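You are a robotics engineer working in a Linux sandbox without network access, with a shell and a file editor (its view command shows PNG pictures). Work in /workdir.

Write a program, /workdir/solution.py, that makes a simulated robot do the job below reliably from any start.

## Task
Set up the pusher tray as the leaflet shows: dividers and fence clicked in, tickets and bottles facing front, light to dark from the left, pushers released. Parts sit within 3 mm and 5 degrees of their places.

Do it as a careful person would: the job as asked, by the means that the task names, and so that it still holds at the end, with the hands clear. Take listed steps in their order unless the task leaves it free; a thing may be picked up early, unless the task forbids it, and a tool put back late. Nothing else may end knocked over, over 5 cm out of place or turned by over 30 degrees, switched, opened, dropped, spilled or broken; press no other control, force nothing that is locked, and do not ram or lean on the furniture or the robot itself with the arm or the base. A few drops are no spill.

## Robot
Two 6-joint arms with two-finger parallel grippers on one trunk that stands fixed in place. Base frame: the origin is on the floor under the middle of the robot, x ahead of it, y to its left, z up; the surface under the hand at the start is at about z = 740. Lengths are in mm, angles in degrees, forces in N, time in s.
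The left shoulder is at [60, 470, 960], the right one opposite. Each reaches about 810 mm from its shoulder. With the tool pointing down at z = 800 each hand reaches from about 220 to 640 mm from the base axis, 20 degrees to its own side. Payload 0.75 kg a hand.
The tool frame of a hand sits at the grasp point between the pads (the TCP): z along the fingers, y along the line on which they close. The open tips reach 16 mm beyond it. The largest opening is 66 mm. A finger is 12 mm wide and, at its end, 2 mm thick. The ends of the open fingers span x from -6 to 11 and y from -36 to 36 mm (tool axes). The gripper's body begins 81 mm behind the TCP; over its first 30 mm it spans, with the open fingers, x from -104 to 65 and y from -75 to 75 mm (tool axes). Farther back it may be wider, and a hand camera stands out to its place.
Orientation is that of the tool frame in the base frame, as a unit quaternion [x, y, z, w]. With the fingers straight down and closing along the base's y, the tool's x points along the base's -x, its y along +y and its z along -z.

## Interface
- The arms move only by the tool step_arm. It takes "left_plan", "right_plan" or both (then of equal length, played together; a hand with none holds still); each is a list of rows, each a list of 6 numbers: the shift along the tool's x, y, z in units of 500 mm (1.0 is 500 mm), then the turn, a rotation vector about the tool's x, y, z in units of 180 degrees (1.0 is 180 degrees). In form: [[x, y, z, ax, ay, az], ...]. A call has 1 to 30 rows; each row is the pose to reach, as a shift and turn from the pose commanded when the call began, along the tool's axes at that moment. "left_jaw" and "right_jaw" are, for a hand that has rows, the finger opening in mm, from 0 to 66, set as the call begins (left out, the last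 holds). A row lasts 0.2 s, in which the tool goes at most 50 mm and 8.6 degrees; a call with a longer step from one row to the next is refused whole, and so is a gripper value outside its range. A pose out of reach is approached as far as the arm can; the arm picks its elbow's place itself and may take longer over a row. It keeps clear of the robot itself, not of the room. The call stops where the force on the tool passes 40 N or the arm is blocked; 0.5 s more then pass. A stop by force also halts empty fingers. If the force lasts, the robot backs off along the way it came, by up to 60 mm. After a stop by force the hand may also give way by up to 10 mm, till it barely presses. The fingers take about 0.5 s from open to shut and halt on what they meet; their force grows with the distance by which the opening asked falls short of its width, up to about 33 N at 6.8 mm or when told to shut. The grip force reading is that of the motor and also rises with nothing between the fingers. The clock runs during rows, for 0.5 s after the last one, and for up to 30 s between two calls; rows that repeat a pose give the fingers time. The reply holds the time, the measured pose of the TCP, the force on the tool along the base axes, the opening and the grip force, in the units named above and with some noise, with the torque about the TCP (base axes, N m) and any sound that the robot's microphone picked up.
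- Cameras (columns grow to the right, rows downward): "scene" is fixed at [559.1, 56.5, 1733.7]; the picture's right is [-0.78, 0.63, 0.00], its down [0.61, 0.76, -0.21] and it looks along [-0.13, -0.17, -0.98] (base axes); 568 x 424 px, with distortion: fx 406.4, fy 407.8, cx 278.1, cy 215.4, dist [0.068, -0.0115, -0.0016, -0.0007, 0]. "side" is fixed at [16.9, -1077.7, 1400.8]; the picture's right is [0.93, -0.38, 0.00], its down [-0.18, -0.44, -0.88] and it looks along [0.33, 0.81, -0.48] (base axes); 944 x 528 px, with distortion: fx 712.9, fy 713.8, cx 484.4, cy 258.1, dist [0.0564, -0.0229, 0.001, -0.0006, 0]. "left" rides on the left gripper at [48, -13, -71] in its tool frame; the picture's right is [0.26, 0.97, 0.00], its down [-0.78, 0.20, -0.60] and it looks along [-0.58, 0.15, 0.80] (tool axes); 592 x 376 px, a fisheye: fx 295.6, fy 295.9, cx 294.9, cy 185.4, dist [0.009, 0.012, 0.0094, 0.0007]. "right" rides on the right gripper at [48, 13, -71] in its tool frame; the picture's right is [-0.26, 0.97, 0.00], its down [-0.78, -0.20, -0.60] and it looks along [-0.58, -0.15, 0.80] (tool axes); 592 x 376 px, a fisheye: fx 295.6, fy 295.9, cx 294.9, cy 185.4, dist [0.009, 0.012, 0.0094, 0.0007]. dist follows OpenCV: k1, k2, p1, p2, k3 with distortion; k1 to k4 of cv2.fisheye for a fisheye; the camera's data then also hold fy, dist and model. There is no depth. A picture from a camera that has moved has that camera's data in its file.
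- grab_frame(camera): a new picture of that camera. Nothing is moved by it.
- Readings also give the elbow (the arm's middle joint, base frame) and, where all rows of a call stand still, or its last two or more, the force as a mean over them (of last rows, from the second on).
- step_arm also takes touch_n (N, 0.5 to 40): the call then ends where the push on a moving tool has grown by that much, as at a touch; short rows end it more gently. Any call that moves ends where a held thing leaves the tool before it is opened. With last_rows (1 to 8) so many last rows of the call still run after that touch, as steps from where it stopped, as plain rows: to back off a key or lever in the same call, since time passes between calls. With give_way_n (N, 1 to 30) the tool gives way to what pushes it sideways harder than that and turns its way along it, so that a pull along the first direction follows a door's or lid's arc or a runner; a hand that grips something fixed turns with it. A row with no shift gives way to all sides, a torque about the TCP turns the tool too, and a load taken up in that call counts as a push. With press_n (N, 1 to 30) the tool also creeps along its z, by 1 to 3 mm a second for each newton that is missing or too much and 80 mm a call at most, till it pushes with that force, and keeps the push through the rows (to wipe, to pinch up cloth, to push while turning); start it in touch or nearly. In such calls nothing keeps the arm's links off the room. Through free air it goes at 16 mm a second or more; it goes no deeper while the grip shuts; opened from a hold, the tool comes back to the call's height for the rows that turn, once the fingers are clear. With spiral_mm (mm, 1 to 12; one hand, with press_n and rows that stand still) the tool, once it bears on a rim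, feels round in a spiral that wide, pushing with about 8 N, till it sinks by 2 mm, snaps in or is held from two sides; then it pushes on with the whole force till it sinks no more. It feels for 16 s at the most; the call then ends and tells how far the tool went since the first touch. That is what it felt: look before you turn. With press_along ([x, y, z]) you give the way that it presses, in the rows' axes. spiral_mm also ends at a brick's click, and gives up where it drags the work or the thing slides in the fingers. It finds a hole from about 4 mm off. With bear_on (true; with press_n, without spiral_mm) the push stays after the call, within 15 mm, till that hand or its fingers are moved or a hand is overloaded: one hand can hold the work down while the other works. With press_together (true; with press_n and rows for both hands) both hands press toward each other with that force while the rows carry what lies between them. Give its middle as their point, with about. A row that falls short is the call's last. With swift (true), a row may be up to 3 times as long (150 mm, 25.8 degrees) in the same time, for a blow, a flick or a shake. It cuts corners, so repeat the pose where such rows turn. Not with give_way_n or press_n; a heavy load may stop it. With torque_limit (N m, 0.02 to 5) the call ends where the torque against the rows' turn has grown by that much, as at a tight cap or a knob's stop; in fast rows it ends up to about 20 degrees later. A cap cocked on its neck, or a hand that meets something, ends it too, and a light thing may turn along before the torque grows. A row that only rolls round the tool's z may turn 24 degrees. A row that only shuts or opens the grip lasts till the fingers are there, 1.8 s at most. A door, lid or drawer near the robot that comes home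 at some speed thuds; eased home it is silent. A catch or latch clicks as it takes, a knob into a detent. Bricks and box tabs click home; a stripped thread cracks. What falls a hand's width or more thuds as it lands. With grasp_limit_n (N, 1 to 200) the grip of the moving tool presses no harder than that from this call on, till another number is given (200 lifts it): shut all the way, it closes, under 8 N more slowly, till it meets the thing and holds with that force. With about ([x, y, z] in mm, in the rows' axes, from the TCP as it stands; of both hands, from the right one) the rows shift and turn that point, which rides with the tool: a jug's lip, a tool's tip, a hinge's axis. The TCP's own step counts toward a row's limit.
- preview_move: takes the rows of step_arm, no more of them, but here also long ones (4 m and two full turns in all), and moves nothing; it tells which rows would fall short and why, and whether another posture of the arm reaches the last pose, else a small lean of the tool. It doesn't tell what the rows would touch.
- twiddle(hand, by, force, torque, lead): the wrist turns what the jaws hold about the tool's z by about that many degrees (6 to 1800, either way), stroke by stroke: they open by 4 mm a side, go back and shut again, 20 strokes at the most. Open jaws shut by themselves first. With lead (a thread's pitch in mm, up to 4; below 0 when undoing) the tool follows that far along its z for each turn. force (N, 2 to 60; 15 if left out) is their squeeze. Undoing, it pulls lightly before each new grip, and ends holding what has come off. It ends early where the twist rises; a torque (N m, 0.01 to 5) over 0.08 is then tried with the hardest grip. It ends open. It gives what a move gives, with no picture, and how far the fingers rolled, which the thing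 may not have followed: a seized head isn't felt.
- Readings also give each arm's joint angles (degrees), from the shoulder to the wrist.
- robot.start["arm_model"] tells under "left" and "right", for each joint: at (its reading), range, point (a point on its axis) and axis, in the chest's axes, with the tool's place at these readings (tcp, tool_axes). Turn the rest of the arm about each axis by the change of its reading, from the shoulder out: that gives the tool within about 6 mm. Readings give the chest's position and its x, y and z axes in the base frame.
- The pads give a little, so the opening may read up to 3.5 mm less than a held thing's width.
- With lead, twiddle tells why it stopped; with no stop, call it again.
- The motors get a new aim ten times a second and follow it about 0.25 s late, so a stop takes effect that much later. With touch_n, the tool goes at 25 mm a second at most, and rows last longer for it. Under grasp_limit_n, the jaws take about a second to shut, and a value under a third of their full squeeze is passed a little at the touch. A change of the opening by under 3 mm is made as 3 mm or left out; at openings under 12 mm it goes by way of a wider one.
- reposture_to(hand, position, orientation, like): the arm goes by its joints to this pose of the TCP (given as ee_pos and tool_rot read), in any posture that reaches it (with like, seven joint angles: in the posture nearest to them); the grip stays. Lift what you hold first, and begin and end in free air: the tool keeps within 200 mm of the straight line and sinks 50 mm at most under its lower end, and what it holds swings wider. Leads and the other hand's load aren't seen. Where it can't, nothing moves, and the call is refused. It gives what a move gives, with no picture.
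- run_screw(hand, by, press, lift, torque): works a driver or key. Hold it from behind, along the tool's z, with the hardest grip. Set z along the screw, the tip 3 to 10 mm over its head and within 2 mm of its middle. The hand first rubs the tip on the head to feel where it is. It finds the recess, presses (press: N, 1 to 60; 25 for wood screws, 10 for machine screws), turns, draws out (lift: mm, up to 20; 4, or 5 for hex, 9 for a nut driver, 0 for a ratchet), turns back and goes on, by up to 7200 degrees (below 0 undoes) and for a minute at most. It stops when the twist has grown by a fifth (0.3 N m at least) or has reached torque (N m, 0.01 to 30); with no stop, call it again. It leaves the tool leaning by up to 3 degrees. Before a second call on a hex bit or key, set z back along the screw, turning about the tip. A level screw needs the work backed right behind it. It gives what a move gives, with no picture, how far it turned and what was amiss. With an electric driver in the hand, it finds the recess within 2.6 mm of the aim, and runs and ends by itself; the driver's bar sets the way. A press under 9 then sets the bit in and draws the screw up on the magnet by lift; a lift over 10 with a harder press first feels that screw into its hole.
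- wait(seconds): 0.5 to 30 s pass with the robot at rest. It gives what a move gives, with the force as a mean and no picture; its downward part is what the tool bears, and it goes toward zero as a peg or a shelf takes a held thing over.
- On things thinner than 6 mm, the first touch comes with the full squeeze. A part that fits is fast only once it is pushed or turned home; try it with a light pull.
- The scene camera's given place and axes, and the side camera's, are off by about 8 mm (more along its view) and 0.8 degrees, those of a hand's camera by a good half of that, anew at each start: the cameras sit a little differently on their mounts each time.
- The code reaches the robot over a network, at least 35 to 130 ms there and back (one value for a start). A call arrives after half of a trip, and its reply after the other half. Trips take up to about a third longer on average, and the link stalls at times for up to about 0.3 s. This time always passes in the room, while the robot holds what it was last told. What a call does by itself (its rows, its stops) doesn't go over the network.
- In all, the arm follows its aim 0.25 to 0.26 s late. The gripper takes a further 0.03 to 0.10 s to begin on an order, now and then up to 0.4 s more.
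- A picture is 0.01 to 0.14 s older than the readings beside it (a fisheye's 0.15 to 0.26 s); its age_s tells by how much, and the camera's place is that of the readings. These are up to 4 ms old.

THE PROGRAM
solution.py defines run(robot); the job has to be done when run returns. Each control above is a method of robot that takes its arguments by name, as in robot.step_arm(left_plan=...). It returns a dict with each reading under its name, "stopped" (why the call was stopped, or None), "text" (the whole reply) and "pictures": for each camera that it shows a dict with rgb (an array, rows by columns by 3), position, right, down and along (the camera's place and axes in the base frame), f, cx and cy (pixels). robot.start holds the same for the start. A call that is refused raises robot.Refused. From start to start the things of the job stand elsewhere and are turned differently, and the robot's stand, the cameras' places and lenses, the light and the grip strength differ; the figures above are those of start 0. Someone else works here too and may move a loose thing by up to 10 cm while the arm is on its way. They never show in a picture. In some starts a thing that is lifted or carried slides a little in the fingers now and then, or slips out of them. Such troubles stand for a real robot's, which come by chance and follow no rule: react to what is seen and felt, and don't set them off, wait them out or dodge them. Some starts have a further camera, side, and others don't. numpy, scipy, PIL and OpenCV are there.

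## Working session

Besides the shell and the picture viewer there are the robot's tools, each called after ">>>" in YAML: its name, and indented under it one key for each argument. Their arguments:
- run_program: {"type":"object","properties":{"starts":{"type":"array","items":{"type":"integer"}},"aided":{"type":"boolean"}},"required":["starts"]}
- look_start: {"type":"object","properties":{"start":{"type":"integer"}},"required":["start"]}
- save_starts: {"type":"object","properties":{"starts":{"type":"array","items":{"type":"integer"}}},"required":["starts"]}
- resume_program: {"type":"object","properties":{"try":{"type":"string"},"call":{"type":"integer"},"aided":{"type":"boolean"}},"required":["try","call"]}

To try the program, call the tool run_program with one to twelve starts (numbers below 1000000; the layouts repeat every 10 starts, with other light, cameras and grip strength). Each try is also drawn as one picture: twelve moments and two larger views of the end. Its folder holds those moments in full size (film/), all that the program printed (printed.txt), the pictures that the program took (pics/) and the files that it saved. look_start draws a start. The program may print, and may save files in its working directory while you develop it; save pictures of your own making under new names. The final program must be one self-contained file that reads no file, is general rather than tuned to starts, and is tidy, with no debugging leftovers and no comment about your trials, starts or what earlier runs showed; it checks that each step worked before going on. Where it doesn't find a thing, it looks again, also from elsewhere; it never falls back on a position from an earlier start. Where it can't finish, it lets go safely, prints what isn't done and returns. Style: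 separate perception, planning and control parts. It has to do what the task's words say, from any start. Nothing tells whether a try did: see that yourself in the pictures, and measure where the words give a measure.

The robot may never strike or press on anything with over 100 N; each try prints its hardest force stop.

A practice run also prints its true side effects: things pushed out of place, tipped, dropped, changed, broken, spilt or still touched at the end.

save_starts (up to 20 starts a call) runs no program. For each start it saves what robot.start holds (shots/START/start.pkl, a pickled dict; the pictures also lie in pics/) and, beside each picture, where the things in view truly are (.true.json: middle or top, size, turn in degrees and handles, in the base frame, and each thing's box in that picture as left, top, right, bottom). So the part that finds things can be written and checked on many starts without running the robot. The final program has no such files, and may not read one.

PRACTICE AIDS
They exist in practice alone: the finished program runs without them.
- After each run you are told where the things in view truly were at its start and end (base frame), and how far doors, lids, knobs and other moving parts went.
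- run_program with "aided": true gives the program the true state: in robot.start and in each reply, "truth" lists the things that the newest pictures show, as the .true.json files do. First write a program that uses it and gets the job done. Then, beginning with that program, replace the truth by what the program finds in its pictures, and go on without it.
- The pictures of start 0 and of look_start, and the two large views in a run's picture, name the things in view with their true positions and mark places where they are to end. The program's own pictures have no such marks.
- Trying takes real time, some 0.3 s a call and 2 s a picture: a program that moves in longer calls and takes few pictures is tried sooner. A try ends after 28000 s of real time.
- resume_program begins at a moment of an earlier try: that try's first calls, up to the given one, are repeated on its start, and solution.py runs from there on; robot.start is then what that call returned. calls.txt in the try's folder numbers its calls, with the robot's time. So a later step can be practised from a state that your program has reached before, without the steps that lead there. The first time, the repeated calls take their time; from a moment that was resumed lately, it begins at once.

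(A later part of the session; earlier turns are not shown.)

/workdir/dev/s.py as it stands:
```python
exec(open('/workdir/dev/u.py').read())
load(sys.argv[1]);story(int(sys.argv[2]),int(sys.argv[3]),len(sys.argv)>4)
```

>>> run_program:
  starts: [100,101,102,103,104,105,106,107,108,109]

```text
start 100: the program ran to its end; ended at 1048 s after 643 calls; force stops 0; side effects: none; picture: runs/020_start100/film.png
truly, at the start (base frame, mm): pusher tray middle [392.0, -78.0, 749.0], turned -89.0 degrees; ivory price ticket middle [304.0, 185.0, 766.0], turned -102.0 degrees; flat ivory foundation bottle middle [321.0, -239.0, 787.0], turned -73.0 degrees; flat ivory foundation bottle middle [421.0, -391.0, 787.0], turned -77.0 degrees; flat ivory foundation bottle middle [468.0, -303.0, 787.0], turned -112.0 degrees; tan price ticket middle [290.0, 117.0, 766.0], turned -102.0 degrees; flat tan foundation bottle middle [315.0, -303.0, 787.0], turned -100.0 degrees; flat tan foundation bottle middle [377.0, -241.0, 787.0], turned -86.0 degrees; flat tan foundation bottle middle [591.0, -313.0, 787.0], turned -78.0 degrees; cocoa price ticket middle [319.0, 254.0, 766.0], turned -102.0 degrees; flat cocoa foundation bottle middle [332.0, -377.0, 787.0], turned -74.0 degrees; flat cocoa foundation bottle middle [380.0, -310.0, 787.0], turned -77.0 degrees; flat cocoa foundation bottle middle [554.0, -189.0, 787.0], turned -91.0 degrees; lane divider middle [514.0, 277.0, 759.0], turned -67.0 degrees; lane divider middle [507.0, 207.0, 759.0], turned -84.0 degrees; lane divider middle [492.0, 149.0, 759.0], turned -95.0 degrees
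truly, at the end (base frame, mm): pusher tray middle [392.0, -78.0, 749.0], turned -89.0 degrees; ivory price ticket middle [292.0, -27.0, 767.0], turned -89.0 degrees; flat ivory foundation bottle middle [329.0, -28.0, 805.0], turned -89.0 degrees; flat ivory foundation bottle middle [381.0, -27.0, 805.0], turned -89.0 degrees; flat ivory foundation bottle middle [355.0, -27.0, 805.0], turned -89.0 degrees; tan price ticket middle [293.0, -79.0, 767.0], turned -89.0 degrees; flat tan foundation bottle middle [356.0, -79.0, 805.0], turned -89.0 degrees; flat tan foundation bottle middle [330.0, -80.0, 805.0], turned -89.0 degrees; flat tan foundation bottle middle [382.0, -80.0, 805.0], turned -89.0 degrees; cocoa price ticket middle [294.0, -132.0, 767.0], turned -89.0 degrees; flat cocoa foundation bottle middle [383.0, -130.0, 805.0], turned -89.0 degrees; flat cocoa foundation bottle middle [331.0, -133.0, 805.0], turned -89.0 degrees; flat cocoa foundation bottle middle [357.0, -131.0, 805.0], turned -89.0 degrees; lane divider middle [408.0, 0.0, 771.0], turned -90.0 degrees; lane divider middle [409.0, -52.0, 771.0], turned -89.0 degrees; lane divider middle [410.0, -104.0, 771.0], turned -89.0 degrees
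270 high cocoa ticket 8.1
276 high cocoa ticket 8.2
282 high cocoa ticket 7.8
288 high cocoa ticket 18.0
294 high cocoa ticket 8.2
calls 643 cpu 153

start 101: the program ran to its end; ended at 1050 s after 654 calls; force stops 0; side effects: none; picture: runs/020_start101/film.png
truly, at the start (base frame, mm): pusher tray middle [400.0, -94.0, 749.0], turned -91.0 degrees; ivory price ticket middle [275.0, 124.0, 766.0], turned -89.0 degrees; flat ivory foundation bottle middle [328.0, -238.0, 787.0], turned -90.0 degrees; flat ivory foundation bottle middle [414.0, -375.0, 787.0], turned -122.0 degrees; flat ivory foundation bottle middle [469.0, -305.0, 787.0], turned -82.0 degrees; tan price ticket middle [276.0, 54.0, 766.0], turned -89.0 degrees; flat tan foundation bottle middle [270.0, -233.0, 787.0], turned -82.0 degrees; flat tan foundation bottle middle [401.0, -229.0, 787.0], turned -79.0 degrees; flat tan foundation bottle middle [514.0, -396.0, 787.0], turned -90.0 degrees; cocoa price ticket middle [274.0, 194.0, 766.0], turned -89.0 degrees; flat cocoa foundation bottle middle [326.0, -333.0, 787.0], turned -106.0 degrees; flat cocoa foundation bottle middle [385.0, -299.0, 787.0], turned -80.0 degrees; flat cocoa foundation bottle middle [518.0, -233.0, 787.0], turned -83.0 degrees; lane divider middle [542.0, 259.0, 759.0], turned -88.0 degrees; lane divider middle [597.0, 192.0, 759.0], turned -96.0 degrees; lane divider middle [547.0, 145.0, 759.0], turned -92.0 degrees
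truly, at the end (base frame, mm): pusher tray middle [400.0, -93.0, 749.0], turned -91.0 degrees; ivory price ticket middle [302.0, -39.0, 767.0], turned -91.0 degrees; flat ivory foundation bottle middle [338.0, -41.0, 805.0], turned -91.0 degrees; flat ivory foundation bottle middle [390.0, -41.0, 805.0], turned -91.0 degrees; flat ivory foundation bottle middle [364.0, -40.0, 805.0], turned -91.0 degrees; tan price ticket middle [301.0, -92.0, 767.0], turned -91.0 degrees; flat tan foundation bottle middle [364.0, -95.0, 805.0], turned -91.0 degrees; flat tan foundation bottle middle [338.0, -94.0, 805.0], turned -91.0 degrees; flat tan foundation bottle middle [390.0, -95.0, 805.0], turned -91.0 degrees; cocoa price ticket middle [300.0, -144.0, 767.0], turned -91.0 degrees; flat cocoa foundation bottle middle [389.0, -147.0, 805.0], turned -91.0 degrees; flat cocoa foundation bottle middle [337.0, -145.0, 805.0], turned -91.0 degrees; flat cocoa foundation bottle middle [363.0, -146.0, 805.0], turned -91.0 degrees; lane divider middle [418.0, -16.0, 771.0], turned -91.0 degrees; lane divider middle [418.0, -68.0, 771.0], turned -91.0 degrees; lane divider middle [417.0, -120.0, 771.0], turned -91.0 degrees
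calls 654 cpu 146

start 102: the program ran to its end; ended at 1021 s after 636 calls; force stops 0; side effects: none; picture: runs/020_start102/film.png
truly, at the start (base frame, mm): pusher tray middle [441.0, -39.0, 749.0], turned -89.0 degrees; ivory price ticket middle [284.0, 122.0, 766.0], turned -88.0 degrees; flat ivory foundation bottle middle [343.0, -189.0, 787.0], turned -115.0 degrees; flat ivory foundation bottle middle [438.0, -403.0, 787.0], turned -74.0 degrees; flat ivory foundation bottle middle [597.0, -312.0, 787.0], turned -103.0 degrees; tan price ticket middle [287.0, 52.0, 766.0], turned -88.0 degrees; flat tan foundation bottle middle [306.0, -275.0, 787.0], turned -59.0 degrees; flat tan foundation bottle middle [402.0, -215.0, 787.0], turned -75.0 degrees; flat tan foundation bottle middle [476.0, -296.0, 787.0], turned -86.0 degrees; cocoa price ticket middle [281.0, 192.0, 766.0], turned -88.0 degrees; flat cocoa foundation bottle middle [281.0, -351.0, 787.0], turned -104.0 degrees; flat cocoa foundation bottle middle [400.0, -312.0, 787.0], turned -92.0 degrees; flat cocoa foundation bottle middle [529.0, -194.0, 787.0], turned -99.0 degrees; lane divider middle [516.0, 264.0, 759.0], turned -77.0 degrees; lane divider middle [560.0, 188.0, 759.0], turned -93.0 degrees; lane divider middle [496.0, 140.0, 759.0], turned -86.0 degrees
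truly, at the end (base frame, mm): pusher tray middle [440.0, -39.0, 749.0], turned -89.0 degrees; ivory price ticket middle [341.0, 12.0, 767.0], turned -89.0 degrees; flat ivory foundation bottle middle [377.0, 11.0, 805.0], turned -89.0 degrees; flat ivory foundation bottle middle [429.0, 11.0, 805.0], turned -89.0 degrees; flat ivory foundation bottle middle [403.0, 12.0, 805.0], turned -89.0 degrees; tan price ticket middle [341.0, -41.0, 767.0], turned -90.0 degrees; flat tan foundation bottle middle [404.0, -41.0, 805.0], turned -89.0 degrees; flat tan foundation bottle middle [378.0, -40.0, 805.0], turned -89.0 degrees; flat tan foundation bottle middle [430.0, -39.0, 805.0], turned -89.0 degrees; cocoa price ticket middle [342.0, -92.0, 767.0], turned -89.0 degrees; flat cocoa foundation bottle middle [431.0, -92.0, 805.0], turned -89.0 degrees; flat cocoa foundation bottle middle [405.0, -92.0, 805.0], turned -89.0 degrees; flat cocoa foundation bottle middle [379.0, -94.0, 805.0], turned -89.0 degrees; lane divider middle [456.0, 39.0, 771.0], turned -89.0 degrees; lane divider middle [457.0, -13.0, 771.0], turned -89.0 degrees; lane divider middle [458.0, -65.0, 771.0], turned -89.0 degrees
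calls 636 cpu 142

start 103: the program ran to its end; ended at 1184 s after 688 calls; force stops 0; side effects: none; picture: runs/020_start103/film.png
truly, at the start (base frame, mm): pusher tray middle [394.0, -65.0, 749.0], turned -100.0 degrees; ivory price ticket middle [291.0, 188.0, 766.0], turned -102.0 degrees; flat ivory foundation bottle middle [347.0, -225.0, 787.0], turned -86.0 degrees; flat ivory foundation bottle middle [443.0, -378.0, 787.0], turned -77.0 degrees; flat ivory foundation bottle middle [473.0, -309.0, 787.0], turned -88.0 degrees; tan price ticket middle [276.0, 120.0, 766.0], turned -102.0 degrees; flat tan foundation bottle middle [325.0, -305.0, 787.0], turned -84.0 degrees; flat tan foundation bottle middle [432.0, -238.0, 787.0], turned -86.0 degrees; flat tan foundation bottle middle [585.0, -370.0, 787.0], turned -76.0 degrees; cocoa price ticket middle [305.0, 257.0, 766.0], turned -102.0 degrees; flat cocoa foundation bottle middle [281.0, -333.0, 787.0], turned -90.0 degrees; flat cocoa foundation bottle middle [373.0, -350.0, 787.0], turned -96.0 degrees; flat cocoa foundation bottle middle [516.0, -225.0, 787.0], turned -78.0 degrees; lane divider middle [427.0, 309.0, 759.0], turned -89.0 degrees; lane divider middle [504.0, 236.0, 759.0], turned -99.0 degrees; lane divider middle [494.0, 154.0, 759.0], turned -89.0 degrees
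truly, at the end (base frame, mm): pusher tray middle [394.0, -65.0, 749.0], turned -100.0 degrees; ivory price ticket middle [306.0, 3.0, 767.0], turned -100.0 degrees; flat ivory foundation bottle middle [342.0, -5.0, 805.0], turned -100.0 degrees; flat ivory foundation bottle middle [393.0, -13.0, 805.0], turned -100.0 degrees; flat ivory foundation bottle middle [367.0, -10.0, 805.0], turned -100.0 degrees; tan price ticket middle [297.0, -47.0, 767.0], turned -100.0 degrees; flat tan foundation bottle middle [359.0, -59.0, 805.0], turned -100.0 degrees; flat tan foundation bottle middle [333.0, -56.0, 805.0], turned -100.0 degrees; flat tan foundation bottle middle [384.0, -65.0, 805.0], turned -100.0 degrees; cocoa price ticket middle [288.0, -99.0, 767.0], turned -100.0 degrees; flat cocoa foundation bottle middle [349.0, -112.0, 805.0], turned -100.0 degrees; flat cocoa foundation bottle middle [375.0, -117.0, 805.0], turned -100.0 degrees; flat cocoa foundation bottle middle [324.0, -107.0, 805.0], turned -100.0 degrees; lane divider middle [425.0, 8.0, 771.0], turned -100.0 degrees; lane divider middle [416.0, -43.0, 771.0], turned -100.0 degrees; lane divider middle [407.0, -94.0, 771.0], turned -100.0 degrees
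331 Trouble: the right arm was stopped: stopped in row 6 (right hand): the held thing left the tool; the commanded
346 find ivory bottle (array([ 353., -222.,  788.]), 0, 6)
357 Trouble: the right arm was stopped: stopped in row 6 (right hand): the held thing left the tool; the commanded
372 find ivory bottle (array([ 350., -221.,  787.]), 0, 10)
538 Trouble: the right arm was stopped: stopped in row 6 (right hand): the held thing left the tool; the commanded
553 find ivory bottle (array([ 450., -377.,  787.]), 0, 13)
calls 688 cpu 236

start 104: the program ran to its end; ended at 1052 s after 660 calls; force stops 0; side effects: none; picture: runs/020_start104/film.png
truly, at the start (base frame, mm): pusher tray middle [384.0, -68.0, 749.0], turned -79.0 degrees; ivory price ticket middle [301.0, 195.0, 766.0], turned -107.0 degrees; flat ivory foundation bottle middle [347.0, -238.0, 787.0], turned -78.0 degrees; flat ivory foundation bottle middle [422.0, -378.0, 787.0], turned -70.0 degrees; flat ivory foundation bottle middle [503.0, -308.0, 787.0], turned -68.0 degrees; tan price ticket middle [280.0, 129.0, 766.0], turned -107.0 degrees; flat tan foundation bottle middle [321.0, -319.0, 787.0], turned -89.0 degrees; flat tan foundation bottle middle [446.0, -242.0, 787.0], turned -71.0 degrees; flat tan foundation bottle middle [541.0, -413.0, 787.0], turned -75.0 degrees; cocoa price ticket middle [321.0, 262.0, 766.0], turned -107.0 degrees; flat cocoa foundation bottle middle [289.0, -403.0, 787.0], turned -110.0 degrees; flat cocoa foundation bottle middle [383.0, -307.0, 787.0], turned -81.0 degrees; flat cocoa foundation bottle middle [508.0, -244.0, 787.0], turned -93.0 degrees; lane divider middle [552.0, 285.0, 759.0], turned -101.0 degrees;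 lane divider middle [569.0, 211.0, 759.0], turned -73.0 degrees; lane divider middle [522.0, 138.0, 759.0], turned -87.0 degrees
truly, at the end (base frame, mm): pusher tray middle [384.0, -68.0, 749.0], turned -79.0 degrees; ivory price ticket middle [277.0, -35.0, 767.0], turned -79.0 degrees; flat ivory foundation bottle middle [313.0, -28.0, 805.0], turned -79.0 degrees; flat ivory foundation bottle middle [364.0, -18.0, 805.0], turned -79.0 degrees; flat ivory foundation bottle middle [338.0, -22.0, 805.0], turned -79.0 degrees; tan price ticket middle [286.0, -85.0, 767.0], turned -80.0 degrees; flat tan foundation bottle middle [348.0, -74.0, 805.0], turned -79.0 degrees; flat tan foundation bottle middle [322.0, -79.0, 805.0], turned -79.0 degrees; flat tan foundation bottle middle [374.0, -70.0, 805.0], turned -79.0 degrees; cocoa price ticket middle [296.0, -137.0, 767.0], turned -80.0 degrees; flat cocoa foundation bottle middle [383.0, -122.0, 805.0], turned -79.0 degrees; flat cocoa foundation bottle middle [332.0, -130.0, 805.0], turned -79.0 degrees; flat cocoa foundation bottle middle [358.0, -126.0, 805.0], turned -79.0 degrees; lane divider middle [386.0, 12.0, 771.0], turned -80.0 degrees; lane divider middle [396.0, -39.0, 771.0], turned -80.0 degrees; lane divider middle [405.0, -90.0, 771.0], turned -79.0 degrees
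calls 660 cpu 146

start 105: the program ran to its end; ended at 1102 s after 662 calls; force stops 0; side effects: none; picture: runs/020_start105/film.png
truly, at the start (base frame, mm): pusher tray middle [406.0, -64.0, 749.0], turned -82.0 degrees; ivory price ticket middle [316.0, 162.0, 766.0], turned -97.0 degrees; flat ivory foundation bottle middle [333.0, -217.0, 787.0], turned -59.0 degrees; flat ivory foundation bottle middle [435.0, -412.0, 787.0], turned -80.0 degrees; flat ivory foundation bottle middle [473.0, -318.0, 787.0], turned -81.0 degrees; tan price ticket middle [308.0, 93.0, 766.0], turned -97.0 degrees; flat tan foundation bottle middle [347.0, -315.0, 787.0], turned -121.0 degrees; flat tan foundation bottle middle [430.0, -217.0, 787.0], turned -91.0 degrees; flat tan foundation bottle middle [494.0, -390.0, 787.0], turned -73.0 degrees; cocoa price ticket middle [324.0, 232.0, 766.0], turned -97.0 degrees; flat cocoa foundation bottle middle [276.0, -282.0, 787.0], turned -82.0 degrees; flat cocoa foundation bottle middle [408.0, -342.0, 787.0], turned -80.0 degrees; flat cocoa foundation bottle middle [484.0, -213.0, 787.0], turned -92.0 degrees; lane divider middle [561.0, 278.0, 759.0], turned -67.0 degrees; lane divider middle [542.0, 199.0, 759.0], turned -91.0 degrees; lane divider middle [540.0, 149.0, 759.0], turned -89.0 degrees
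truly, at the end (base frame, mm): pusher tray middle [406.0, -64.0, 749.0], turned -82.0 degrees; ivory price ticket middle [301.0, -26.0, 767.0], turned -82.0 degrees; flat ivory foundation bottle middle [337.0, -20.0, 805.0], turned -82.0 degrees; flat ivory foundation bottle middle [389.0, -14.0, 805.0], turned -82.0 degrees; flat ivory foundation bottle middle [363.0, -18.0, 805.0], turned -82.0 degrees; tan price ticket middle [308.0, -77.0, 767.0], turned -82.0 degrees; flat tan foundation bottle middle [370.0, -69.0, 805.0], turned -82.0 degrees; flat tan foundation bottle middle [344.0, -72.0, 805.0], turned -82.0 degrees; flat tan foundation bottle middle [396.0, -66.0, 805.0], turned -82.0 degrees; cocoa price ticket middle [315.0, -130.0, 767.0], turned -82.0 degrees; flat cocoa foundation bottle middle [378.0, -122.0, 805.0], turned -82.0 degrees; flat cocoa foundation bottle middle [403.0, -118.0, 805.0], turned -82.0 degrees; flat cocoa foundation bottle middle [352.0, -126.0, 805.0], turned -82.0 degrees; lane divider middle [412.0, 16.0, 771.0], turned -82.0 degrees; lane divider middle [420.0, -36.0, 771.0], turned -82.0 degrees; lane divider middle [427.0, -87.0, 771.0], turned -82.0 degrees
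calls 662 cpu 145

start 106: the program ran to its end; ended at 1009 s after 637 calls; force stops 0; side effects: none; picture: runs/020_start106/film.png
truly, at the start (base frame, mm): pusher tray middle [372.0, -61.0, 749.0], turned -99.0 degrees; ivory price ticket middle [258.0, 217.0, 766.0], turned -89.0 degrees; flat ivory foundation bottle middle [343.0, -220.0, 787.0], turned -63.0 degrees; flat ivory foundation bottle middle [423.0, -405.0, 787.0], turned -73.0 degrees; flat ivory foundation bottle middle [574.0, -331.0, 787.0], turned -111.0 degrees; tan price ticket middle [259.0, 147.0, 766.0], turned -89.0 degrees; flat tan foundation bottle middle [277.0, -334.0, 787.0], turned -115.0 degrees; flat tan foundation bottle middle [438.0, -231.0, 787.0], turned -87.0 degrees; flat tan foundation bottle middle [513.0, -381.0, 787.0], turned -121.0 degrees; cocoa price ticket middle [257.0, 287.0, 766.0], turned -89.0 degrees; flat cocoa foundation bottle middle [298.0, -415.0, 787.0], turned -99.0 degrees; flat cocoa foundation bottle middle [357.0, -298.0, 787.0], turned -73.0 degrees; flat cocoa foundation bottle middle [526.0, -232.0, 787.0], turned -129.0 degrees; lane divider middle [594.0, 273.0, 759.0], turned -67.0 degrees; lane divider middle [545.0, 205.0, 759.0], turned -90.0 degrees; lane divider middle [468.0, 149.0, 759.0], turned -87.0 degrees
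truly, at the end (base frame, mm): pusher tray middle [372.0, -61.0, 749.0], turned -99.0 degrees; ivory price ticket middle [282.0, 5.0, 767.0], turned -99.0 degrees; flat ivory foundation bottle middle [318.0, 1.0, 805.0], turned -99.0 degrees; flat ivory foundation bottle middle [369.0, -8.0, 805.0], turned -99.0 degrees; flat ivory foundation bottle middle [343.0, -3.0, 805.0], turned -99.0 degrees; tan price ticket middle [274.0, -46.0, 767.0], turned -99.0 degrees; flat tan foundation bottle middle [336.0, -55.0, 805.0], turned -99.0 degrees; flat tan foundation bottle middle [310.0, -52.0, 805.0], turned -99.0 degrees; flat tan foundation bottle middle [361.0, -61.0, 805.0], turned -99.0 degrees; cocoa price ticket middle [266.0, -97.0, 767.0], turned -98.0 degrees; flat cocoa foundation bottle middle [353.0, -111.0, 805.0], turned -99.0 degrees; flat cocoa foundation bottle middle [302.0, -103.0, 805.0], turned -99.0 degrees; flat cocoa foundation bottle middle [328.0, -107.0, 805.0], turned -99.0 degrees; lane divider middle [400.0, 14.0, 771.0], turned -99.0 degrees; lane divider middle [392.0, -38.0, 771.0], turned -99.0 degrees; lane divider middle [384.0, -89.0, 771.0], turned -99.0 degrees
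177 high divider 2 8.7
515 Trouble: the right arm was stopped: stopped in row 5 (right hand): the held thing left the tool; the commanded
531 find tan bottle (array([ 509., -380.,  787.]), 0, -32)
calls 637 cpu 154

start 107: the program ran to its end; ended at 1020 s after 630 calls; force stops 0; side effects: none; picture: runs/020_start107/film.png
truly, at the start (base frame, mm): pusher tray middle [469.0, -83.0, 749.0], turned -98.0 degrees; ivory price ticket middle [340.0, 211.0, 766.0], turned -80.0 degrees; flat ivory foundation bottle middle [301.0, -232.0, 787.0], turned -56.0 degrees; flat ivory foundation bottle middle [470.0, -401.0, 787.0], turned -74.0 degrees; flat ivory foundation bottle middle [564.0, -319.0, 787.0], turned -68.0 degrees; tan price ticket middle [352.0, 142.0, 766.0], turned -80.0 degrees; flat tan foundation bottle middle [367.0, -247.0, 787.0], turned -73.0 degrees; flat tan foundation bottle middle [445.0, -233.0, 787.0], turned -61.0 degrees; flat tan foundation bottle middle [558.0, -398.0, 787.0], turned -93.0 degrees; cocoa price ticket middle [328.0, 280.0, 766.0], turned -80.0 degrees; flat cocoa foundation bottle middle [360.0, -375.0, 787.0], turned -70.0 degrees; flat cocoa foundation bottle middle [491.0, -310.0, 787.0], turned -91.0 degrees; flat cocoa foundation bottle middle [501.0, -235.0, 787.0], turned -87.0 degrees; lane divider middle [564.0, 285.0, 759.0], turned -69.0 degrees; lane divider middle [573.0, 223.0, 759.0], turned -95.0 degrees; lane divider middle [504.0, 61.0, 759.0], turned -80.0 degrees
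truly, at the end (base frame, mm): pusher tray middle [469.0, -84.0, 749.0], turned -98.0 degrees; ivory price ticket middle [379.0, -18.0, 767.0], turned -98.0 degrees; flat ivory foundation bottle middle [415.0, -23.0, 805.0], turned -98.0 degrees; flat ivory foundation bottle middle [466.0, -31.0, 805.0], turned -98.0 degrees; flat ivory foundation bottle middle [441.0, -27.0, 805.0], turned -98.0 degrees; tan price ticket middle [371.0, -69.0, 767.0], turned -98.0 degrees; flat tan foundation bottle middle [433.0, -80.0, 805.0], turned -98.0 degrees; flat tan foundation bottle middle [408.0, -74.0, 805.0], turned -98.0 degrees; flat tan foundation bottle middle [459.0, -83.0, 805.0], turned -98.0 degrees; cocoa price ticket middle [363.0, -121.0, 767.0], turned -99.0 degrees; flat cocoa foundation bottle middle [451.0, -134.0, 805.0], turned -98.0 degrees; flat cocoa foundation bottle middle [426.0, -130.0, 805.0], turned -98.0 degrees; flat cocoa foundation bottle middle [400.0, -126.0, 805.0], turned -98.0 degrees; lane divider middle [497.0, -9.0, 771.0], turned -98.0 degrees; lane divider middle [490.0, -60.0, 771.0], turned -98.0 degrees; lane divider middle [475.0, -163.0, 771.0], turned -98.0 degrees
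285 high cocoa ticket 5.6
337 high ivory ticket 10.9
calls 630 cpu 153

start 108: the program ran to its end; ended at 1234 s after 733 calls; force stops 0; side effects: none; picture: runs/020_start108/film.png
truly, at the start (base frame, mm): pusher tray middle [447.0, -39.0, 749.0], turned -95.0 degrees; ivory price ticket middle [298.0, 194.0, 766.0], turned -83.0 degrees; flat ivory foundation bottle middle [345.0, -237.0, 787.0], turned -97.0 degrees; flat ivory foundation bottle middle [420.0, -399.0, 787.0], turned -93.0 degrees; flat ivory foundation bottle middle [549.0, -327.0, 787.0], turned -87.0 degrees; tan price ticket middle [307.0, 124.0, 766.0], turned -83.0 degrees; flat tan foundation bottle middle [282.0, -222.0, 787.0], turned -90.0 degrees; flat tan foundation bottle middle [405.0, -206.0, 787.0], turned -73.0 degrees; flat tan foundation bottle middle [472.0, -320.0, 787.0], turned -71.0 degrees; cocoa price ticket middle [290.0, 263.0, 766.0], turned -83.0 degrees; flat cocoa foundation bottle middle [302.0, -410.0, 787.0], turned -83.0 degrees; flat cocoa foundation bottle middle [341.0, -318.0, 787.0], turned -68.0 degrees; flat cocoa foundation bottle middle [464.0, -195.0, 787.0], turned -66.0 degrees; lane divider middle [480.0, 287.0, 759.0], turned -86.0 degrees; lane divider middle [537.0, 236.0, 759.0], turned -80.0 degrees; lane divider middle [476.0, 145.0, 759.0], turned -95.0 degrees
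truly, at the end (base frame, mm): pusher tray middle [447.0, -39.0, 749.0], turned -95.0 degrees; ivory price ticket middle [353.0, 22.0, 767.0], turned -95.0 degrees; flat ivory foundation bottle middle [389.0, 18.0, 805.0], turned -95.0 degrees; flat ivory foundation bottle middle [441.0, 12.0, 805.0], turned -95.0 degrees; flat ivory foundation bottle middle [415.0, 17.0, 805.0], turned -95.0 degrees; tan price ticket middle [348.0, -29.0, 767.0], turned -95.0 degrees; flat tan foundation bottle middle [410.0, -37.0, 805.0], turned -95.0 degrees; flat tan foundation bottle middle [385.0, -34.0, 805.0], turned -95.0 degrees; flat tan foundation bottle middle [436.0, -40.0, 805.0], turned -95.0 degrees; cocoa price ticket middle [344.0, -82.0, 767.0], turned -95.0 degrees; flat cocoa foundation bottle middle [432.0, -90.0, 805.0], turned -95.0 degrees; flat cocoa foundation bottle middle [406.0, -88.0, 805.0], turned -95.0 degrees; flat cocoa foundation bottle middle [380.0, -85.0, 805.0], turned -95.0 degrees; lane divider middle [471.0, 37.0, 771.0], turned -95.0 degrees; lane divider middle [466.0, -14.0, 771.0], turned -95.0 degrees; lane divider middle [462.0, -66.0, 771.0], turned -95.0 degrees
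168 high divider 2 7.3
186 high divider 2 7.8
192 high divider 2 7.9
198 high divider 2 7.8
199 Trouble: the divider does not go in
calls 733 cpu 152

start 109: the program ran to its end; ended at 1003 s after 615 calls; force stops 0; side effects: none; picture: runs/020_start109/film.png
truly, at the start (base frame, mm): pusher tray middle [397.0, -43.0, 749.0], turned -89.0 degrees; ivory price ticket middle [301.0, 175.0, 766.0], turned -104.0 degrees; flat ivory foundation bottle middle [293.0, -212.0, 787.0], turned -87.0 degrees; flat ivory foundation bottle middle [408.0, -379.0, 787.0], turned -107.0 degrees; flat ivory foundation bottle middle [500.0, -312.0, 787.0], turned -115.0 degrees; tan price ticket middle [283.0, 107.0, 766.0], turned -104.0 degrees; flat tan foundation bottle middle [332.0, -314.0, 787.0], turned -102.0 degrees; flat tan foundation bottle middle [357.0, -209.0, 787.0], turned -87.0 degrees; flat tan foundation bottle middle [569.0, -364.0, 787.0], turned -73.0 degrees; cocoa price ticket middle [318.0, 243.0, 766.0], turned -104.0 degrees; flat cocoa foundation bottle middle [299.0, -408.0, 787.0], turned -115.0 degrees; flat cocoa foundation bottle middle [418.0, -186.0, 787.0], turned -104.0 degrees; flat cocoa foundation bottle middle [414.0, -266.0, 787.0], turned -105.0 degrees; lane divider middle [495.0, 308.0, 759.0], turned -97.0 degrees; lane divider middle [571.0, 232.0, 759.0], turned -63.0 degrees; lane divider middle [505.0, 155.0, 759.0], turned -90.0 degrees
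truly, at the end (base frame, mm): pusher tray middle [397.0, -43.0, 749.0], turned -89.0 degrees; ivory price ticket middle [297.0, 8.0, 767.0], turned -89.0 degrees; flat ivory foundation bottle middle [333.0, 8.0, 805.0], turned -89.0 degrees; flat ivory foundation bottle middle [385.0, 11.0, 805.0], turned -89.0 degrees; flat ivory foundation bottle middle [359.0, 9.0, 805.0], turned -89.0 degrees; tan price ticket middle [297.0, -44.0, 767.0], turned -89.0 degrees; flat tan foundation bottle middle [360.0, -45.0, 805.0], turned -89.0 degrees; flat tan foundation bottle middle [334.0, -45.0, 805.0], turned -89.0 degrees; flat tan foundation bottle middle [386.0, -45.0, 805.0], turned -89.0 degrees; cocoa price ticket middle [298.0, -96.0, 767.0], turned -89.0 degrees; flat cocoa foundation bottle middle [387.0, -96.0, 805.0], turned -89.0 degrees; flat cocoa foundation bottle middle [335.0, -97.0, 805.0], turned -89.0 degrees; flat cocoa foundation bottle middle [361.0, -95.0, 805.0], turned -89.0 degrees; lane divider middle [413.0, 35.0, 771.0], turned -89.0 degrees; lane divider middle [413.0, -17.0, 771.0], turned -89.0 degrees; lane divider middle [414.0, -69.0, 771.0], turned -89.0 degrees
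292 high tan ticket 10.1
calls 615 cpu 143
```

```bash
cd /workdir; python3 dev/s.py 020_start100 255 300 m | cut -c1-170; echo; python3 dev/s.py 020_start108 140 250 m | cut -c1-170 | grep -v "^[0-9]* *tray" | head -120
```

```text
255 ['follow', 'move'] 320.3 259.1 822.6 miss 1.3 -0.6 -1.6 F -5.0 3.0 2.0 w 27.8  
256    ticket measure 0.80/98 | d 0.3 0.1 -0.2 0.0 0.1 0.2 | err 
257 ['follow', 'move'] 319.1 259.5 811.3 miss -0.0 0.2 -0.6 F 1.4 -0.3 3.7 w 15.8  
258 ['follow', 'move'] 318.2 260.0 789.2 miss -0.9 0.6 -0.8 F 0.2 0.4 3.9 w 15.8  
259 ['grip', 'close_on'] 319.0 259.5 789.1  F 2.5 -0.3 4.6 w 2.8  
260 ['follow', 'move'] 319.0 259.6 814.8 miss 0.1 0.1 0.7 F -0.1 0.8 -5.9 w 2.8  
261 ['follow', 'move'] 319.5 259.6 856.2 miss 0.5 -0.0 1.3 F 0.4 0.9 -4.8 w 2.8  
262 ['follow', 'move'] 298.2 -51.1 856.8 miss -1.0 0.2 1.9 F -4.1 9.7 0.4 w 2.8  
263 ['follow', 'move'] 297.7 -51.0 839.9 miss -1.5 0.2 -0.4 F -0.9 0.2 2.7 w 2.8  
264    ticket look_at_load 0.26/19 | d 0.0 -0.0 -0.0 0.0 0.0 0.0 | err 
264    ticket look_at_load 0.57/21 | d -0.3 -0.1 -2.5 -0.0 0.3 -0.0 | err 
264    tray measure_tray 0.74/279 | d -0.4 0.1 -0.1 -0.0 0.1 0.0 | err 
265 ['follow', 'move'] 303.1 -126.6 823.9 miss 1.3 -0.6 1.6 F -6.4 14.2 1.0 w 2.8  
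266 ['follow', 'move'] 303.0 -125.5 813.3 miss 1.3 0.5 0.0 F -0.3 1.3 2.8 w 2.8  
267    ticket look_at_load 0.20/20 | d -0.3 0.1 0.0 0.0 0.0 -0.0 | err 
267    ticket look_at_load 0.00/17 | d 1.0 0.1 3.6 0.0 0.9 -0.0 | err 
267    tray measure_tray 0.79/463 | d -0.4 -0.2 -0.5 -0.3 -0.1 0.1 | err 
268 ['follow', 'move'] 301.7 -126.4 805.0 miss 0.1 -0.2 -0.8 F 5.3 -10.5 -0.4 w 2.8  
269 ['follow', 'move'] 301.9 -127.2 798.2 miss 0.4 -0.9 4.4 F 0.6 -0.9 7.0 w 2.8  
270 ['press', 'lower'] 302.1 -127.4 797.9  F 0.9 -2.0 6.2 w 2.8  
270 PRINT high cocoa ticket 8.1
271 ['follow', 'move'] 302.3 -128.1 818.7 miss 0.2 -0.7 0.9 F 0.6 -1.9 -5.0 w 2.8  
272 ['follow', 'move'] 301.9 -125.3 812.6 miss 0.3 0.8 -0.2 F 1.2 -2.1 2.7 w 2.8  
273    ticket look_at_load 0.00/20 | d -0.3 0.1 0.0 0.0 0.0 -0.0 | err 
273    ticket look_at_load 0.00/15 | d 1.4 0.1 4.0 0.0 1.3 -0.0 | err 
273    tray measure_tray 0.94/368 | d -0.3 -0.2 -0.1 0.2 -0.1 -0.0 | err 
274 ['follow', 'move'] 302.2 -126.7 806.6 miss 0.6 -0.3 0.8 F -4.4 10.6 1.7 w 2.8  
275 ['follow', 'move'] 301.7 -127.7 797.9 miss 0.1 -1.3 4.1 F -0.1 -0.8 5.1 w 2.8  
276 ['press', 'lower'] 301.8 -127.8 798.0  F 4.0 -9.3 7.5 w 2.8  
276 PRINT high cocoa ticket 8.2
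277 ['follow', 'move'] 302.0 -127.9 817.6 miss 0.2 -0.1 -0.2 F 0.5 -1.4 -5.4 w 2.8  
278 ['follow', 'move'] 300.8 -123.3 812.0 miss -0.7 0.7 -0.8 F 8.3 -18.2 -3.4 w 2.8  
279    ticket look_at_load 0.00/21 | d -0.3 0.1 0.1 0.0 0.0 -0.0 | err 
279    ticket look_at_load 0.00/16 | d 1.3 0.1 4.0 0.0 1.1 -0.0 | err 
279    tray measure_tray 0.88/369 | d -0.3 -0.2 -0.2 0.0 -0.0 -0.0 | err 
280 ['follow', 'move'] 302.8 -125.3 809.0 miss 1.2 -1.4 3.0 F -3.5 6.0 2.4 w 2.8  
281 ['follow', 'move'] 301.6 -126.1 797.9 miss -0.1 -2.2 3.8 F -5.4 11.7 4.4 w 2.8  
282 ['press', 'lower'] 301.6 -126.2 797.9  F 1.2 -1.7 6.4 w 2.8  
282 PRINT high cocoa ticket 7.8
283 ['follow', 'move'] 302.6 -127.0 820.5 miss 0.9 -0.8 2.5 F 1.9 -3.6 -4.3 w 2.8  
284 ['follow', 'move'] 303.2 -128.9 814.1 miss 1.3 0.0 1.1 F -6.7 15.7 1.3 w 2.8  
285    ticket look_at_load 0.00/21 | d -0.4 0.1 0.1 0.0 0.0 -0.0 | err 
285    ticket look_at_load 0.00/17 | d 0.9 0.1 3.4 0.0 1.1 -0.0 | err 
285    tray measure_tray 0.86/370 | d -0.2 -0.5 -0.2 -0.1 -0.0 -0.1 | err 
286 ['follow', 'move'] 302.6 -128.8 808.4 miss 0.7 0.2 2.4 F 1.5 -1.2 5.9 w 2.8  
287 ['follow', 'move'] 304.7 -129.4 807.8 miss 2.8 -0.4 13.8 F -0.2 3.3 14.9 w 2.9  
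288 ['press', 'lower'] 304.6 -129.2 808.0  F 1.8 -3.7 8.2 w 2.9  
288 PRINT high cocoa ticket 18.0
289 ['follow', 'move'] 304.4 -129.6 818.0 miss -0.2 -0.4 -0.0 F 0.9 -1.2 -5.0 w 2.8  
290 ['follow', 'move'] 301.2 -126.2 813.2 miss 1.4 0.4 0.2 F 8.5 -16.4 -3.9 w 2.8  
291    ticket look_at_load 0.00/21 | d -0.4 0.1 0.0 0.0 0.0 -0.0 | err 
291    ticket look_at_load 0.00/15 | d -0.3 0.1 4.5 0.0 1.6 -0.0 | err 
291    tray measure_tray 0.93/369 | d -0.3 -0.5 -0.2 -0.0 -0.1 0.0 | err 
292 ['follow', 'move'] 301.6 -126.3 807.8 miss 1.9 0.4 1.8 F 1.4 -0.7 3.4 w 2.8  
293 ['follow', 'move'] 301.9 -128.6 798.2 miss 2.3 -1.9 4.3 F -2.1 5.5 5.0 w 2.8  
294 ['press', 'lower'] 302.2 -128.4 798.1  F -3.0 7.5 6.6 w 2.8  
294 PRINT high cocoa ticket 8.2
295 ['press', 'let_go'] 302.2 -127.9 798.5  F -3.8 10.2 -0.4 w 2.8  
296 ['grip', 'let_go'] 302.8 -129.5 799.0  F 2.6 -5.4 -0.4 w 9.6  
297 ['follow', 'move'] 303.4 -130.7 833.0 miss 0.6 -1.2 0.0 F 0.8 -1.8 -5.2 w 9.6  
298 ['follow', 'move'] 299.5 -52.6 872.8 miss 0.1 0.0 -0.8 F 5.5 -12.5 -2.0 w 65.8  
299    tray measure_tray 0.79/328 | d -0.3 -0.0 -0.0 0.0 -0.1 0.0 | err 
299    ticket check_placed 0.92/49 | d 0.2 0.9 0.0 -0.1 1.0 0.0 | err 
300 ['follow', 'move'] 329.6 399.6 1058.2 miss -0.4 -0.4 -1.8 F 0.8 -0.1 -4.1 w 65.8  

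140 ['follow', 'move'] 481.2 139.3 800.6 miss -0.5 0.0 -0.6 F 6.0 -6.6 -6.6 w 1.8  
141 ['follow', 'move'] 354.2 -7.2 832.9 miss -1.4 0.3 0.6 F -3.5 10.8 1.8 w 1.8  
143 ['follow', 'move'] 354.2 -7.5 863.6 miss 0.0 -0.3 -0.5 F -0.6 1.1 -5.6 w 1.8  
144 ['follow', 'move'] 470.4 -16.4 863.6 miss 0.4 1.8 -0.4 F -7.8 12.9 1.1 w 1.8  
145 ['follow', 'move'] 470.9 -17.7 813.8 miss 0.9 0.6 -0.3 F -0.2 0.5 2.7 w 1.8  
146 ['follow', 'move'] 470.6 -19.0 806.8 miss 0.6 -0.8 1.7 F -1.2 2.5 2.8 w 1.8  
148 ['follow', 'move'] 470.3 -18.2 798.8 miss 0.5 0.2 0.5 F 1.2 -1.2 2.8 w 1.8  
149 ['follow', 'move'] 470.4 -18.7 792.4 miss 0.6 -0.4 3.3 F -7.2 13.5 5.7 w 1.8  
150 ['press', 'lower'] 470.5 -18.3 792.3  F 2.5 -5.3 7.1 w 1.8  
151 ['follow', 'move'] 470.2 -18.1 809.4 miss -0.3 0.1 -0.9 F 6.1 -10.6 -5.9 w 1.8  
152 ['follow', 'move'] 469.6 -19.1 804.9 miss -0.2 -0.7 -0.4 F -5.9 10.3 2.4 w 1.8  
154 ['follow', 'move'] 469.8 -19.1 799.0 miss 0.2 -0.7 0.6 F -5.4 9.8 3.6 w 1.8  
155 ['follow', 'move'] 470.1 -19.0 792.2 miss 0.6 -0.5 2.9 F -7.0 11.5 6.0 w 1.8  
156 ['press', 'lower'] 470.4 -18.7 792.3  F 2.0 -4.3 7.2 w 1.8  
157 ['follow', 'move'] 470.5 -18.6 809.0 miss 0.1 0.1 -1.5 F 5.9 -10.8 -6.3 w 1.8  
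158 ['follow', 'move'] 468.5 -19.1 808.0 miss 1.4 -0.9 2.6 F 1.0 -0.7 0.4 w 1.8  
160 ['follow', 'move'] 468.4 -18.3 798.6 miss 1.1 -0.2 0.6 F 1.3 -1.9 3.2 w 1.8  
161 ['follow', 'move'] 469.9 -17.9 792.2 miss 2.6 0.3 3.4 F -1.1 1.9 5.1 w 1.8  
162 ['press', 'lower'] 470.0 -18.1 792.2  F -0.7 1.3 6.3 w 1.8  
163 ['follow', 'move'] 470.0 -18.4 810.4 miss -0.0 -0.3 0.4 F 8.0 -13.8 -6.2 w 1.8  
164 ['follow', 'move'] 470.9 -17.9 803.8 miss -1.3 0.8 -1.2 F -7.8 12.5 3.2 w 1.8  
166 ['follow', 'move'] 472.3 -20.1 797.6 miss 0.2 -1.5 -0.6 F -7.8 12.0 2.9 w 1.8  
167 ['follow', 'move'] 472.8 -19.9 795.4 miss 0.7 -1.2 6.5 F -0.4 -3.7 9.2 w 1.8  
168 ['press', 'lower'] 472.5 -19.7 795.4  F -2.1 2.5 7.8 w 1.8  
168 PRINT high divider 2 7.3
169 ['follow', 'move'] 471.5 -20.1 810.0 miss -0.9 -0.4 -0.2 F 7.2 -13.0 -5.7 w 1.8  
170 ['follow', 'move'] 468.9 -18.8 803.9 miss -0.5 1.5 -1.2 F 1.8 -2.4 2.6 w 1.8  
172 ['follow', 'move'] 469.4 -19.9 797.9 miss -0.0 0.5 -0.3 F -7.7 13.5 3.1 w 1.8  
173 ['follow', 'move'] 470.8 -19.3 792.1 miss 1.4 1.1 3.1 F -3.4 4.1 7.6 w 1.8  
174 ['press', 'lower'] 470.7 -19.1 792.0  F -2.7 5.5 8.1 w 1.8  
175 ['follow', 'move'] 471.0 -18.8 810.3 miss 0.3 0.3 0.1 F 6.6 -11.7 -5.8 w 1.8  
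176 ['follow', 'move'] 470.7 -17.4 805.7 miss 0.9 -1.0 0.5 F 8.2 -15.6 -5.5 w 1.8  
178 ['follow', 'move'] 469.8 -16.2 796.5 miss 0.4 0.3 -1.7 F 1.7 -2.3 2.0 w 1.8  
179 ['follow', 'move'] 470.4 -18.2 792.2 miss 0.9 -1.7 3.2 F -1.5 2.6 4.2 w 1.8  
180 ['press', 'lower'] 470.6 -18.4 792.2  F -1.2 2.1 7.3 w 1.8  
181 ['follow', 'move'] 471.0 -18.7 809.9 miss 0.3 -0.3 -0.3 F 6.8 -12.0 -6.0 w 1.8  
182 ['follow', 'move'] 463.6 -17.5 805.3 miss 0.3 0.4 0.1 F 8.3 -13.6 -5.8 w 1.8  
184 ['follow', 'move'] 463.6 -18.2 796.5 miss -0.3 -0.7 -1.3 F 0.5 -0.8 4.1 w 1.8  
185 ['follow', 'move'] 465.1 -20.2 796.5 miss 1.2 -2.6 7.9 F -6.7 10.5 8.1 w 1.8  
186 ['press', 'lower'] 466.1 -18.8 795.6  F -0.5 1.6 5.7 w 1.8  
186 PRINT high divider 2 7.8
187 ['follow', 'move'] 466.0 -18.4 810.1 miss -0.1 0.4 0.3 F 6.6 -12.4 -5.5 w 1.8  
188 ['follow', 'move'] 468.8 -18.4 804.8 miss -1.1 -0.3 0.0 F -7.5 12.3 2.6 w 1.8  
190 ['follow', 'move'] 469.9 -20.2 799.9 miss 0.1 -2.0 2.1 F -3.7 4.9 3.0 w 1.8  
191 ['follow', 'move'] 471.9 -19.9 796.2 miss 2.0 -1.7 7.6 F -5.3 6.0 7.4 w 1.8  
192 ['press', 'lower'] 471.7 -19.9 795.7  F -1.7 1.5 6.8 w 1.8  
192 PRINT high divider 2 7.9
193 ['follow', 'move'] 471.7 -19.2 809.3 miss -0.1 0.6 -0.5 F 5.2 -9.0 -6.1 w 1.8  
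194 ['follow', 'move'] 477.9 -18.3 804.8 miss 2.1 0.5 0.0 F -8.5 13.5 2.9 w 1.8  
196 ['follow', 'move'] 478.6 -21.4 802.9 miss 2.8 -2.2 4.7 F 1.0 -1.0 2.9 w 1.8  
197 ['follow', 'move'] 477.9 -21.1 796.1 miss 2.1 -1.8 7.1 F -6.4 12.0 6.9 w 1.8  
198 ['press', 'lower'] 477.8 -20.8 796.0  F -1.0 1.5 7.0 w 1.8  
198 PRINT high divider 2 7.8
199 ['follow', 'move'] 478.0 -20.9 810.5 miss 0.2 -0.1 0.2 F 7.3 -13.5 -6.2 w 1.8  
199 PRINT Trouble: the divider does not go in
200 ['follow', 'move'] 477.6 -19.3 863.2 miss -0.5 1.6 -0.7 F -0.1 0.6 -5.0 w 1.8  
201 ['follow', 'move'] 481.8 141.1 864.3 miss 0.4 1.2 0.4 F 6.4 -7.7 -4.4 w 1.8  
202 ['follow', 'move'] 480.9 140.5 804.7 miss -0.5 0.7 0.7 F 0.7 -1.1 2.9 w 1.8  
204 ['follow', 'move'] 481.6 140.5 795.6 miss 0.2 0.6 1.6 F -0.6 1.2 3.3 w 1.8  
205 ['follow', 'move'] 483.0 140.3 778.7 miss 1.6 0.4 2.3 F -5.4 5.5 7.3 w 1.8  
206 ['press', 'set_down'] 483.4 140.4 778.8  F 2.6 -2.7 4.2 w 1.8  
207 ['press', 'let_go'] 483.7 140.3 778.9  F 2.3 -2.0 -1.4 w 1.8  
208 ['grip', 'let_go'] 483.7 140.3 779.0  F 0.9 -1.0 -1.3 w 15.9  
209 ['follow', 'move'] 483.5 140.2 812.5 miss -0.2 -0.0 -0.5 F -0.9 0.5 -5.8 w 15.9  
210 ['follow', 'move'] 367.6 150.6 853.1 miss -0.4 -0.1 -0.9 F 4.2 -6.7 -3.8 w 66.0  
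211    divider measure 0.75/97 | d 1.9 -0.1 -0.5 0.1 0.2 0.5 | err 
212 ['grip', 'free_hand'] 367.4 150.8 853.0  F 4.5 -6.7 -3.9 w 66.0  
213 ['follow', 'move'] 366.6 151.5 882.8 miss -0.7 0.7 -0.2 F -1.0 0.8 -5.5 w 66.0  
214 ['follow', 'move'] 366.4 151.4 885.8 miss -0.2 -0.2 0.8 F 0.0 -0.7 -5.5 w 66.0  
215 ['follow', 'move'] 329.9 401.0 1060.0 miss -0.1 1.0 -0.0 F -0.8 -0.7 -4.7 w 66.0  
217 ['follow', 'move'] 344.6 188.7 901.1 miss -2.3 0.1 -0.1 F -5.5 5.7 -0.4 w 66.0  
219 ['follow', 'move'] 337.2 179.4 964.1 miss -1.3 1.1 0.9 F 4.1 -4.3 -1.0 w 66.0  
221 ['follow', 'move'] 241.8 186.3 920.4 miss 0.3 0.2 -0.0 F 3.8 -6.2 -0.5 w 66.0  
223 ['follow', 'move'] 328.6 164.8 956.0  F -5.2 6.3 -2.2 w 66.0  
224 ['follow', 'move'] 350.7 160.2 965.8 miss 0.4 0.2 -0.4 F -4.9 6.1 -1.8 w 66.0  
226 ['follow', 'move'] 357.7 270.2 929.6 miss 1.4 0.6 0.4 F 6.3 -4.1 -0.5 w 66.0  
227 PICK left divider -> divider 2 p35 h-0 483.6 139.6 739.2
228 ['follow', 'move'] 369.5 148.1 849.8  F 1.9 -1.1 3.6 w 66.0  
229 ['follow', 'move'] 369.8 148.2 849.8 miss 0.6 -1.3 -0.4 F 1.4 -1.2 3.6 w 66.0  
230    divider measure 0.78/96 | d 0.9 0.6 -0.1 0.1 -0.0 0.1 | err 
231 ['grip', 'pick'] 368.8 148.5 848.5  F -0.0 0.9 2.9 w 34.1  
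232 ['follow', 'move'] 476.3 143.8 808.5 miss 1.7 3.0 -0.6 F -6.2 6.2 2.3 w 34.1  
233    divider measure 0.70/155 | d 0.1 -0.0 0.1 0.0 -0.1 -0.0 | err 
234 ['follow', 'move'] 475.9 141.8 797.2 miss 1.2 1.0 0.1 F -4.4 5.9 3.8 w 16.0  
235 ['follow', 'move'] 474.4 140.6 774.9 miss -0.3 -0.2 -0.2 F -4.7 6.2 4.3 w 16.0  
236 ['grip', 'close_on'] 474.8 138.8 775.1  F -3.9 4.9 3.2 w 1.8  
237 ['follow', 'move'] 474.3 140.1 799.4 miss -0.5 1.2 -0.7 F 0.7 -0.3 -5.9 w 1.8  
238 ['follow', 'move'] 354.8 -8.3 831.3 miss -0.9 -0.8 -0.4 F -4.2 10.4 1.5 w 1.8  
240 ['follow', 'move'] 354.4 -9.1 863.3 miss -0.4 -0.7 -0.4 F 0.5 -1.7 -5.1 w 1.8  
241 ['follow', 'move'] 461.6 -14.2 861.6 miss 1.3 3.1 -2.1 F -7.9 13.4 0.5 w 1.8  
242 ['follow', 'move'] 459.9 -17.4 811.0 miss -0.3 -0.1 -2.7 F 1.0 -0.4 2.2 w 1.8  
243 ['follow', 'move'] 459.9 -18.8 804.7 miss -0.4 -1.5 -0.0 F 1.4 -2.2 3.0 w 1.8  
245 ['follow', 'move'] 459.6 -18.0 797.7 miss -0.6 -0.6 0.1 F 1.4 -2.2 2.6 w 1.8  
246 ['follow', 'move'] 460.6 -17.8 789.1 miss 0.3 -0.4 0.7 F -6.4 11.2 3.6 w 1.8  
247 ['press', 'lower'] 460.7 -17.4 787.9  F -0.9 1.2 5.8 w 1.8  
248 ['press', 'let_go'] 460.4 -17.3 787.9  F -2.8 5.9 -0.6 w 1.8  
249 ['grip', 'let_go'] 460.7 -17.8 788.1  F 0.1 -0.1 -1.2 w 15.9  
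250 ['follow', 'move'] 461.5 -18.9 823.5 miss 0.7 -1.0 1.4 F 1.2 -2.1 -5.4 w 15.9  
```

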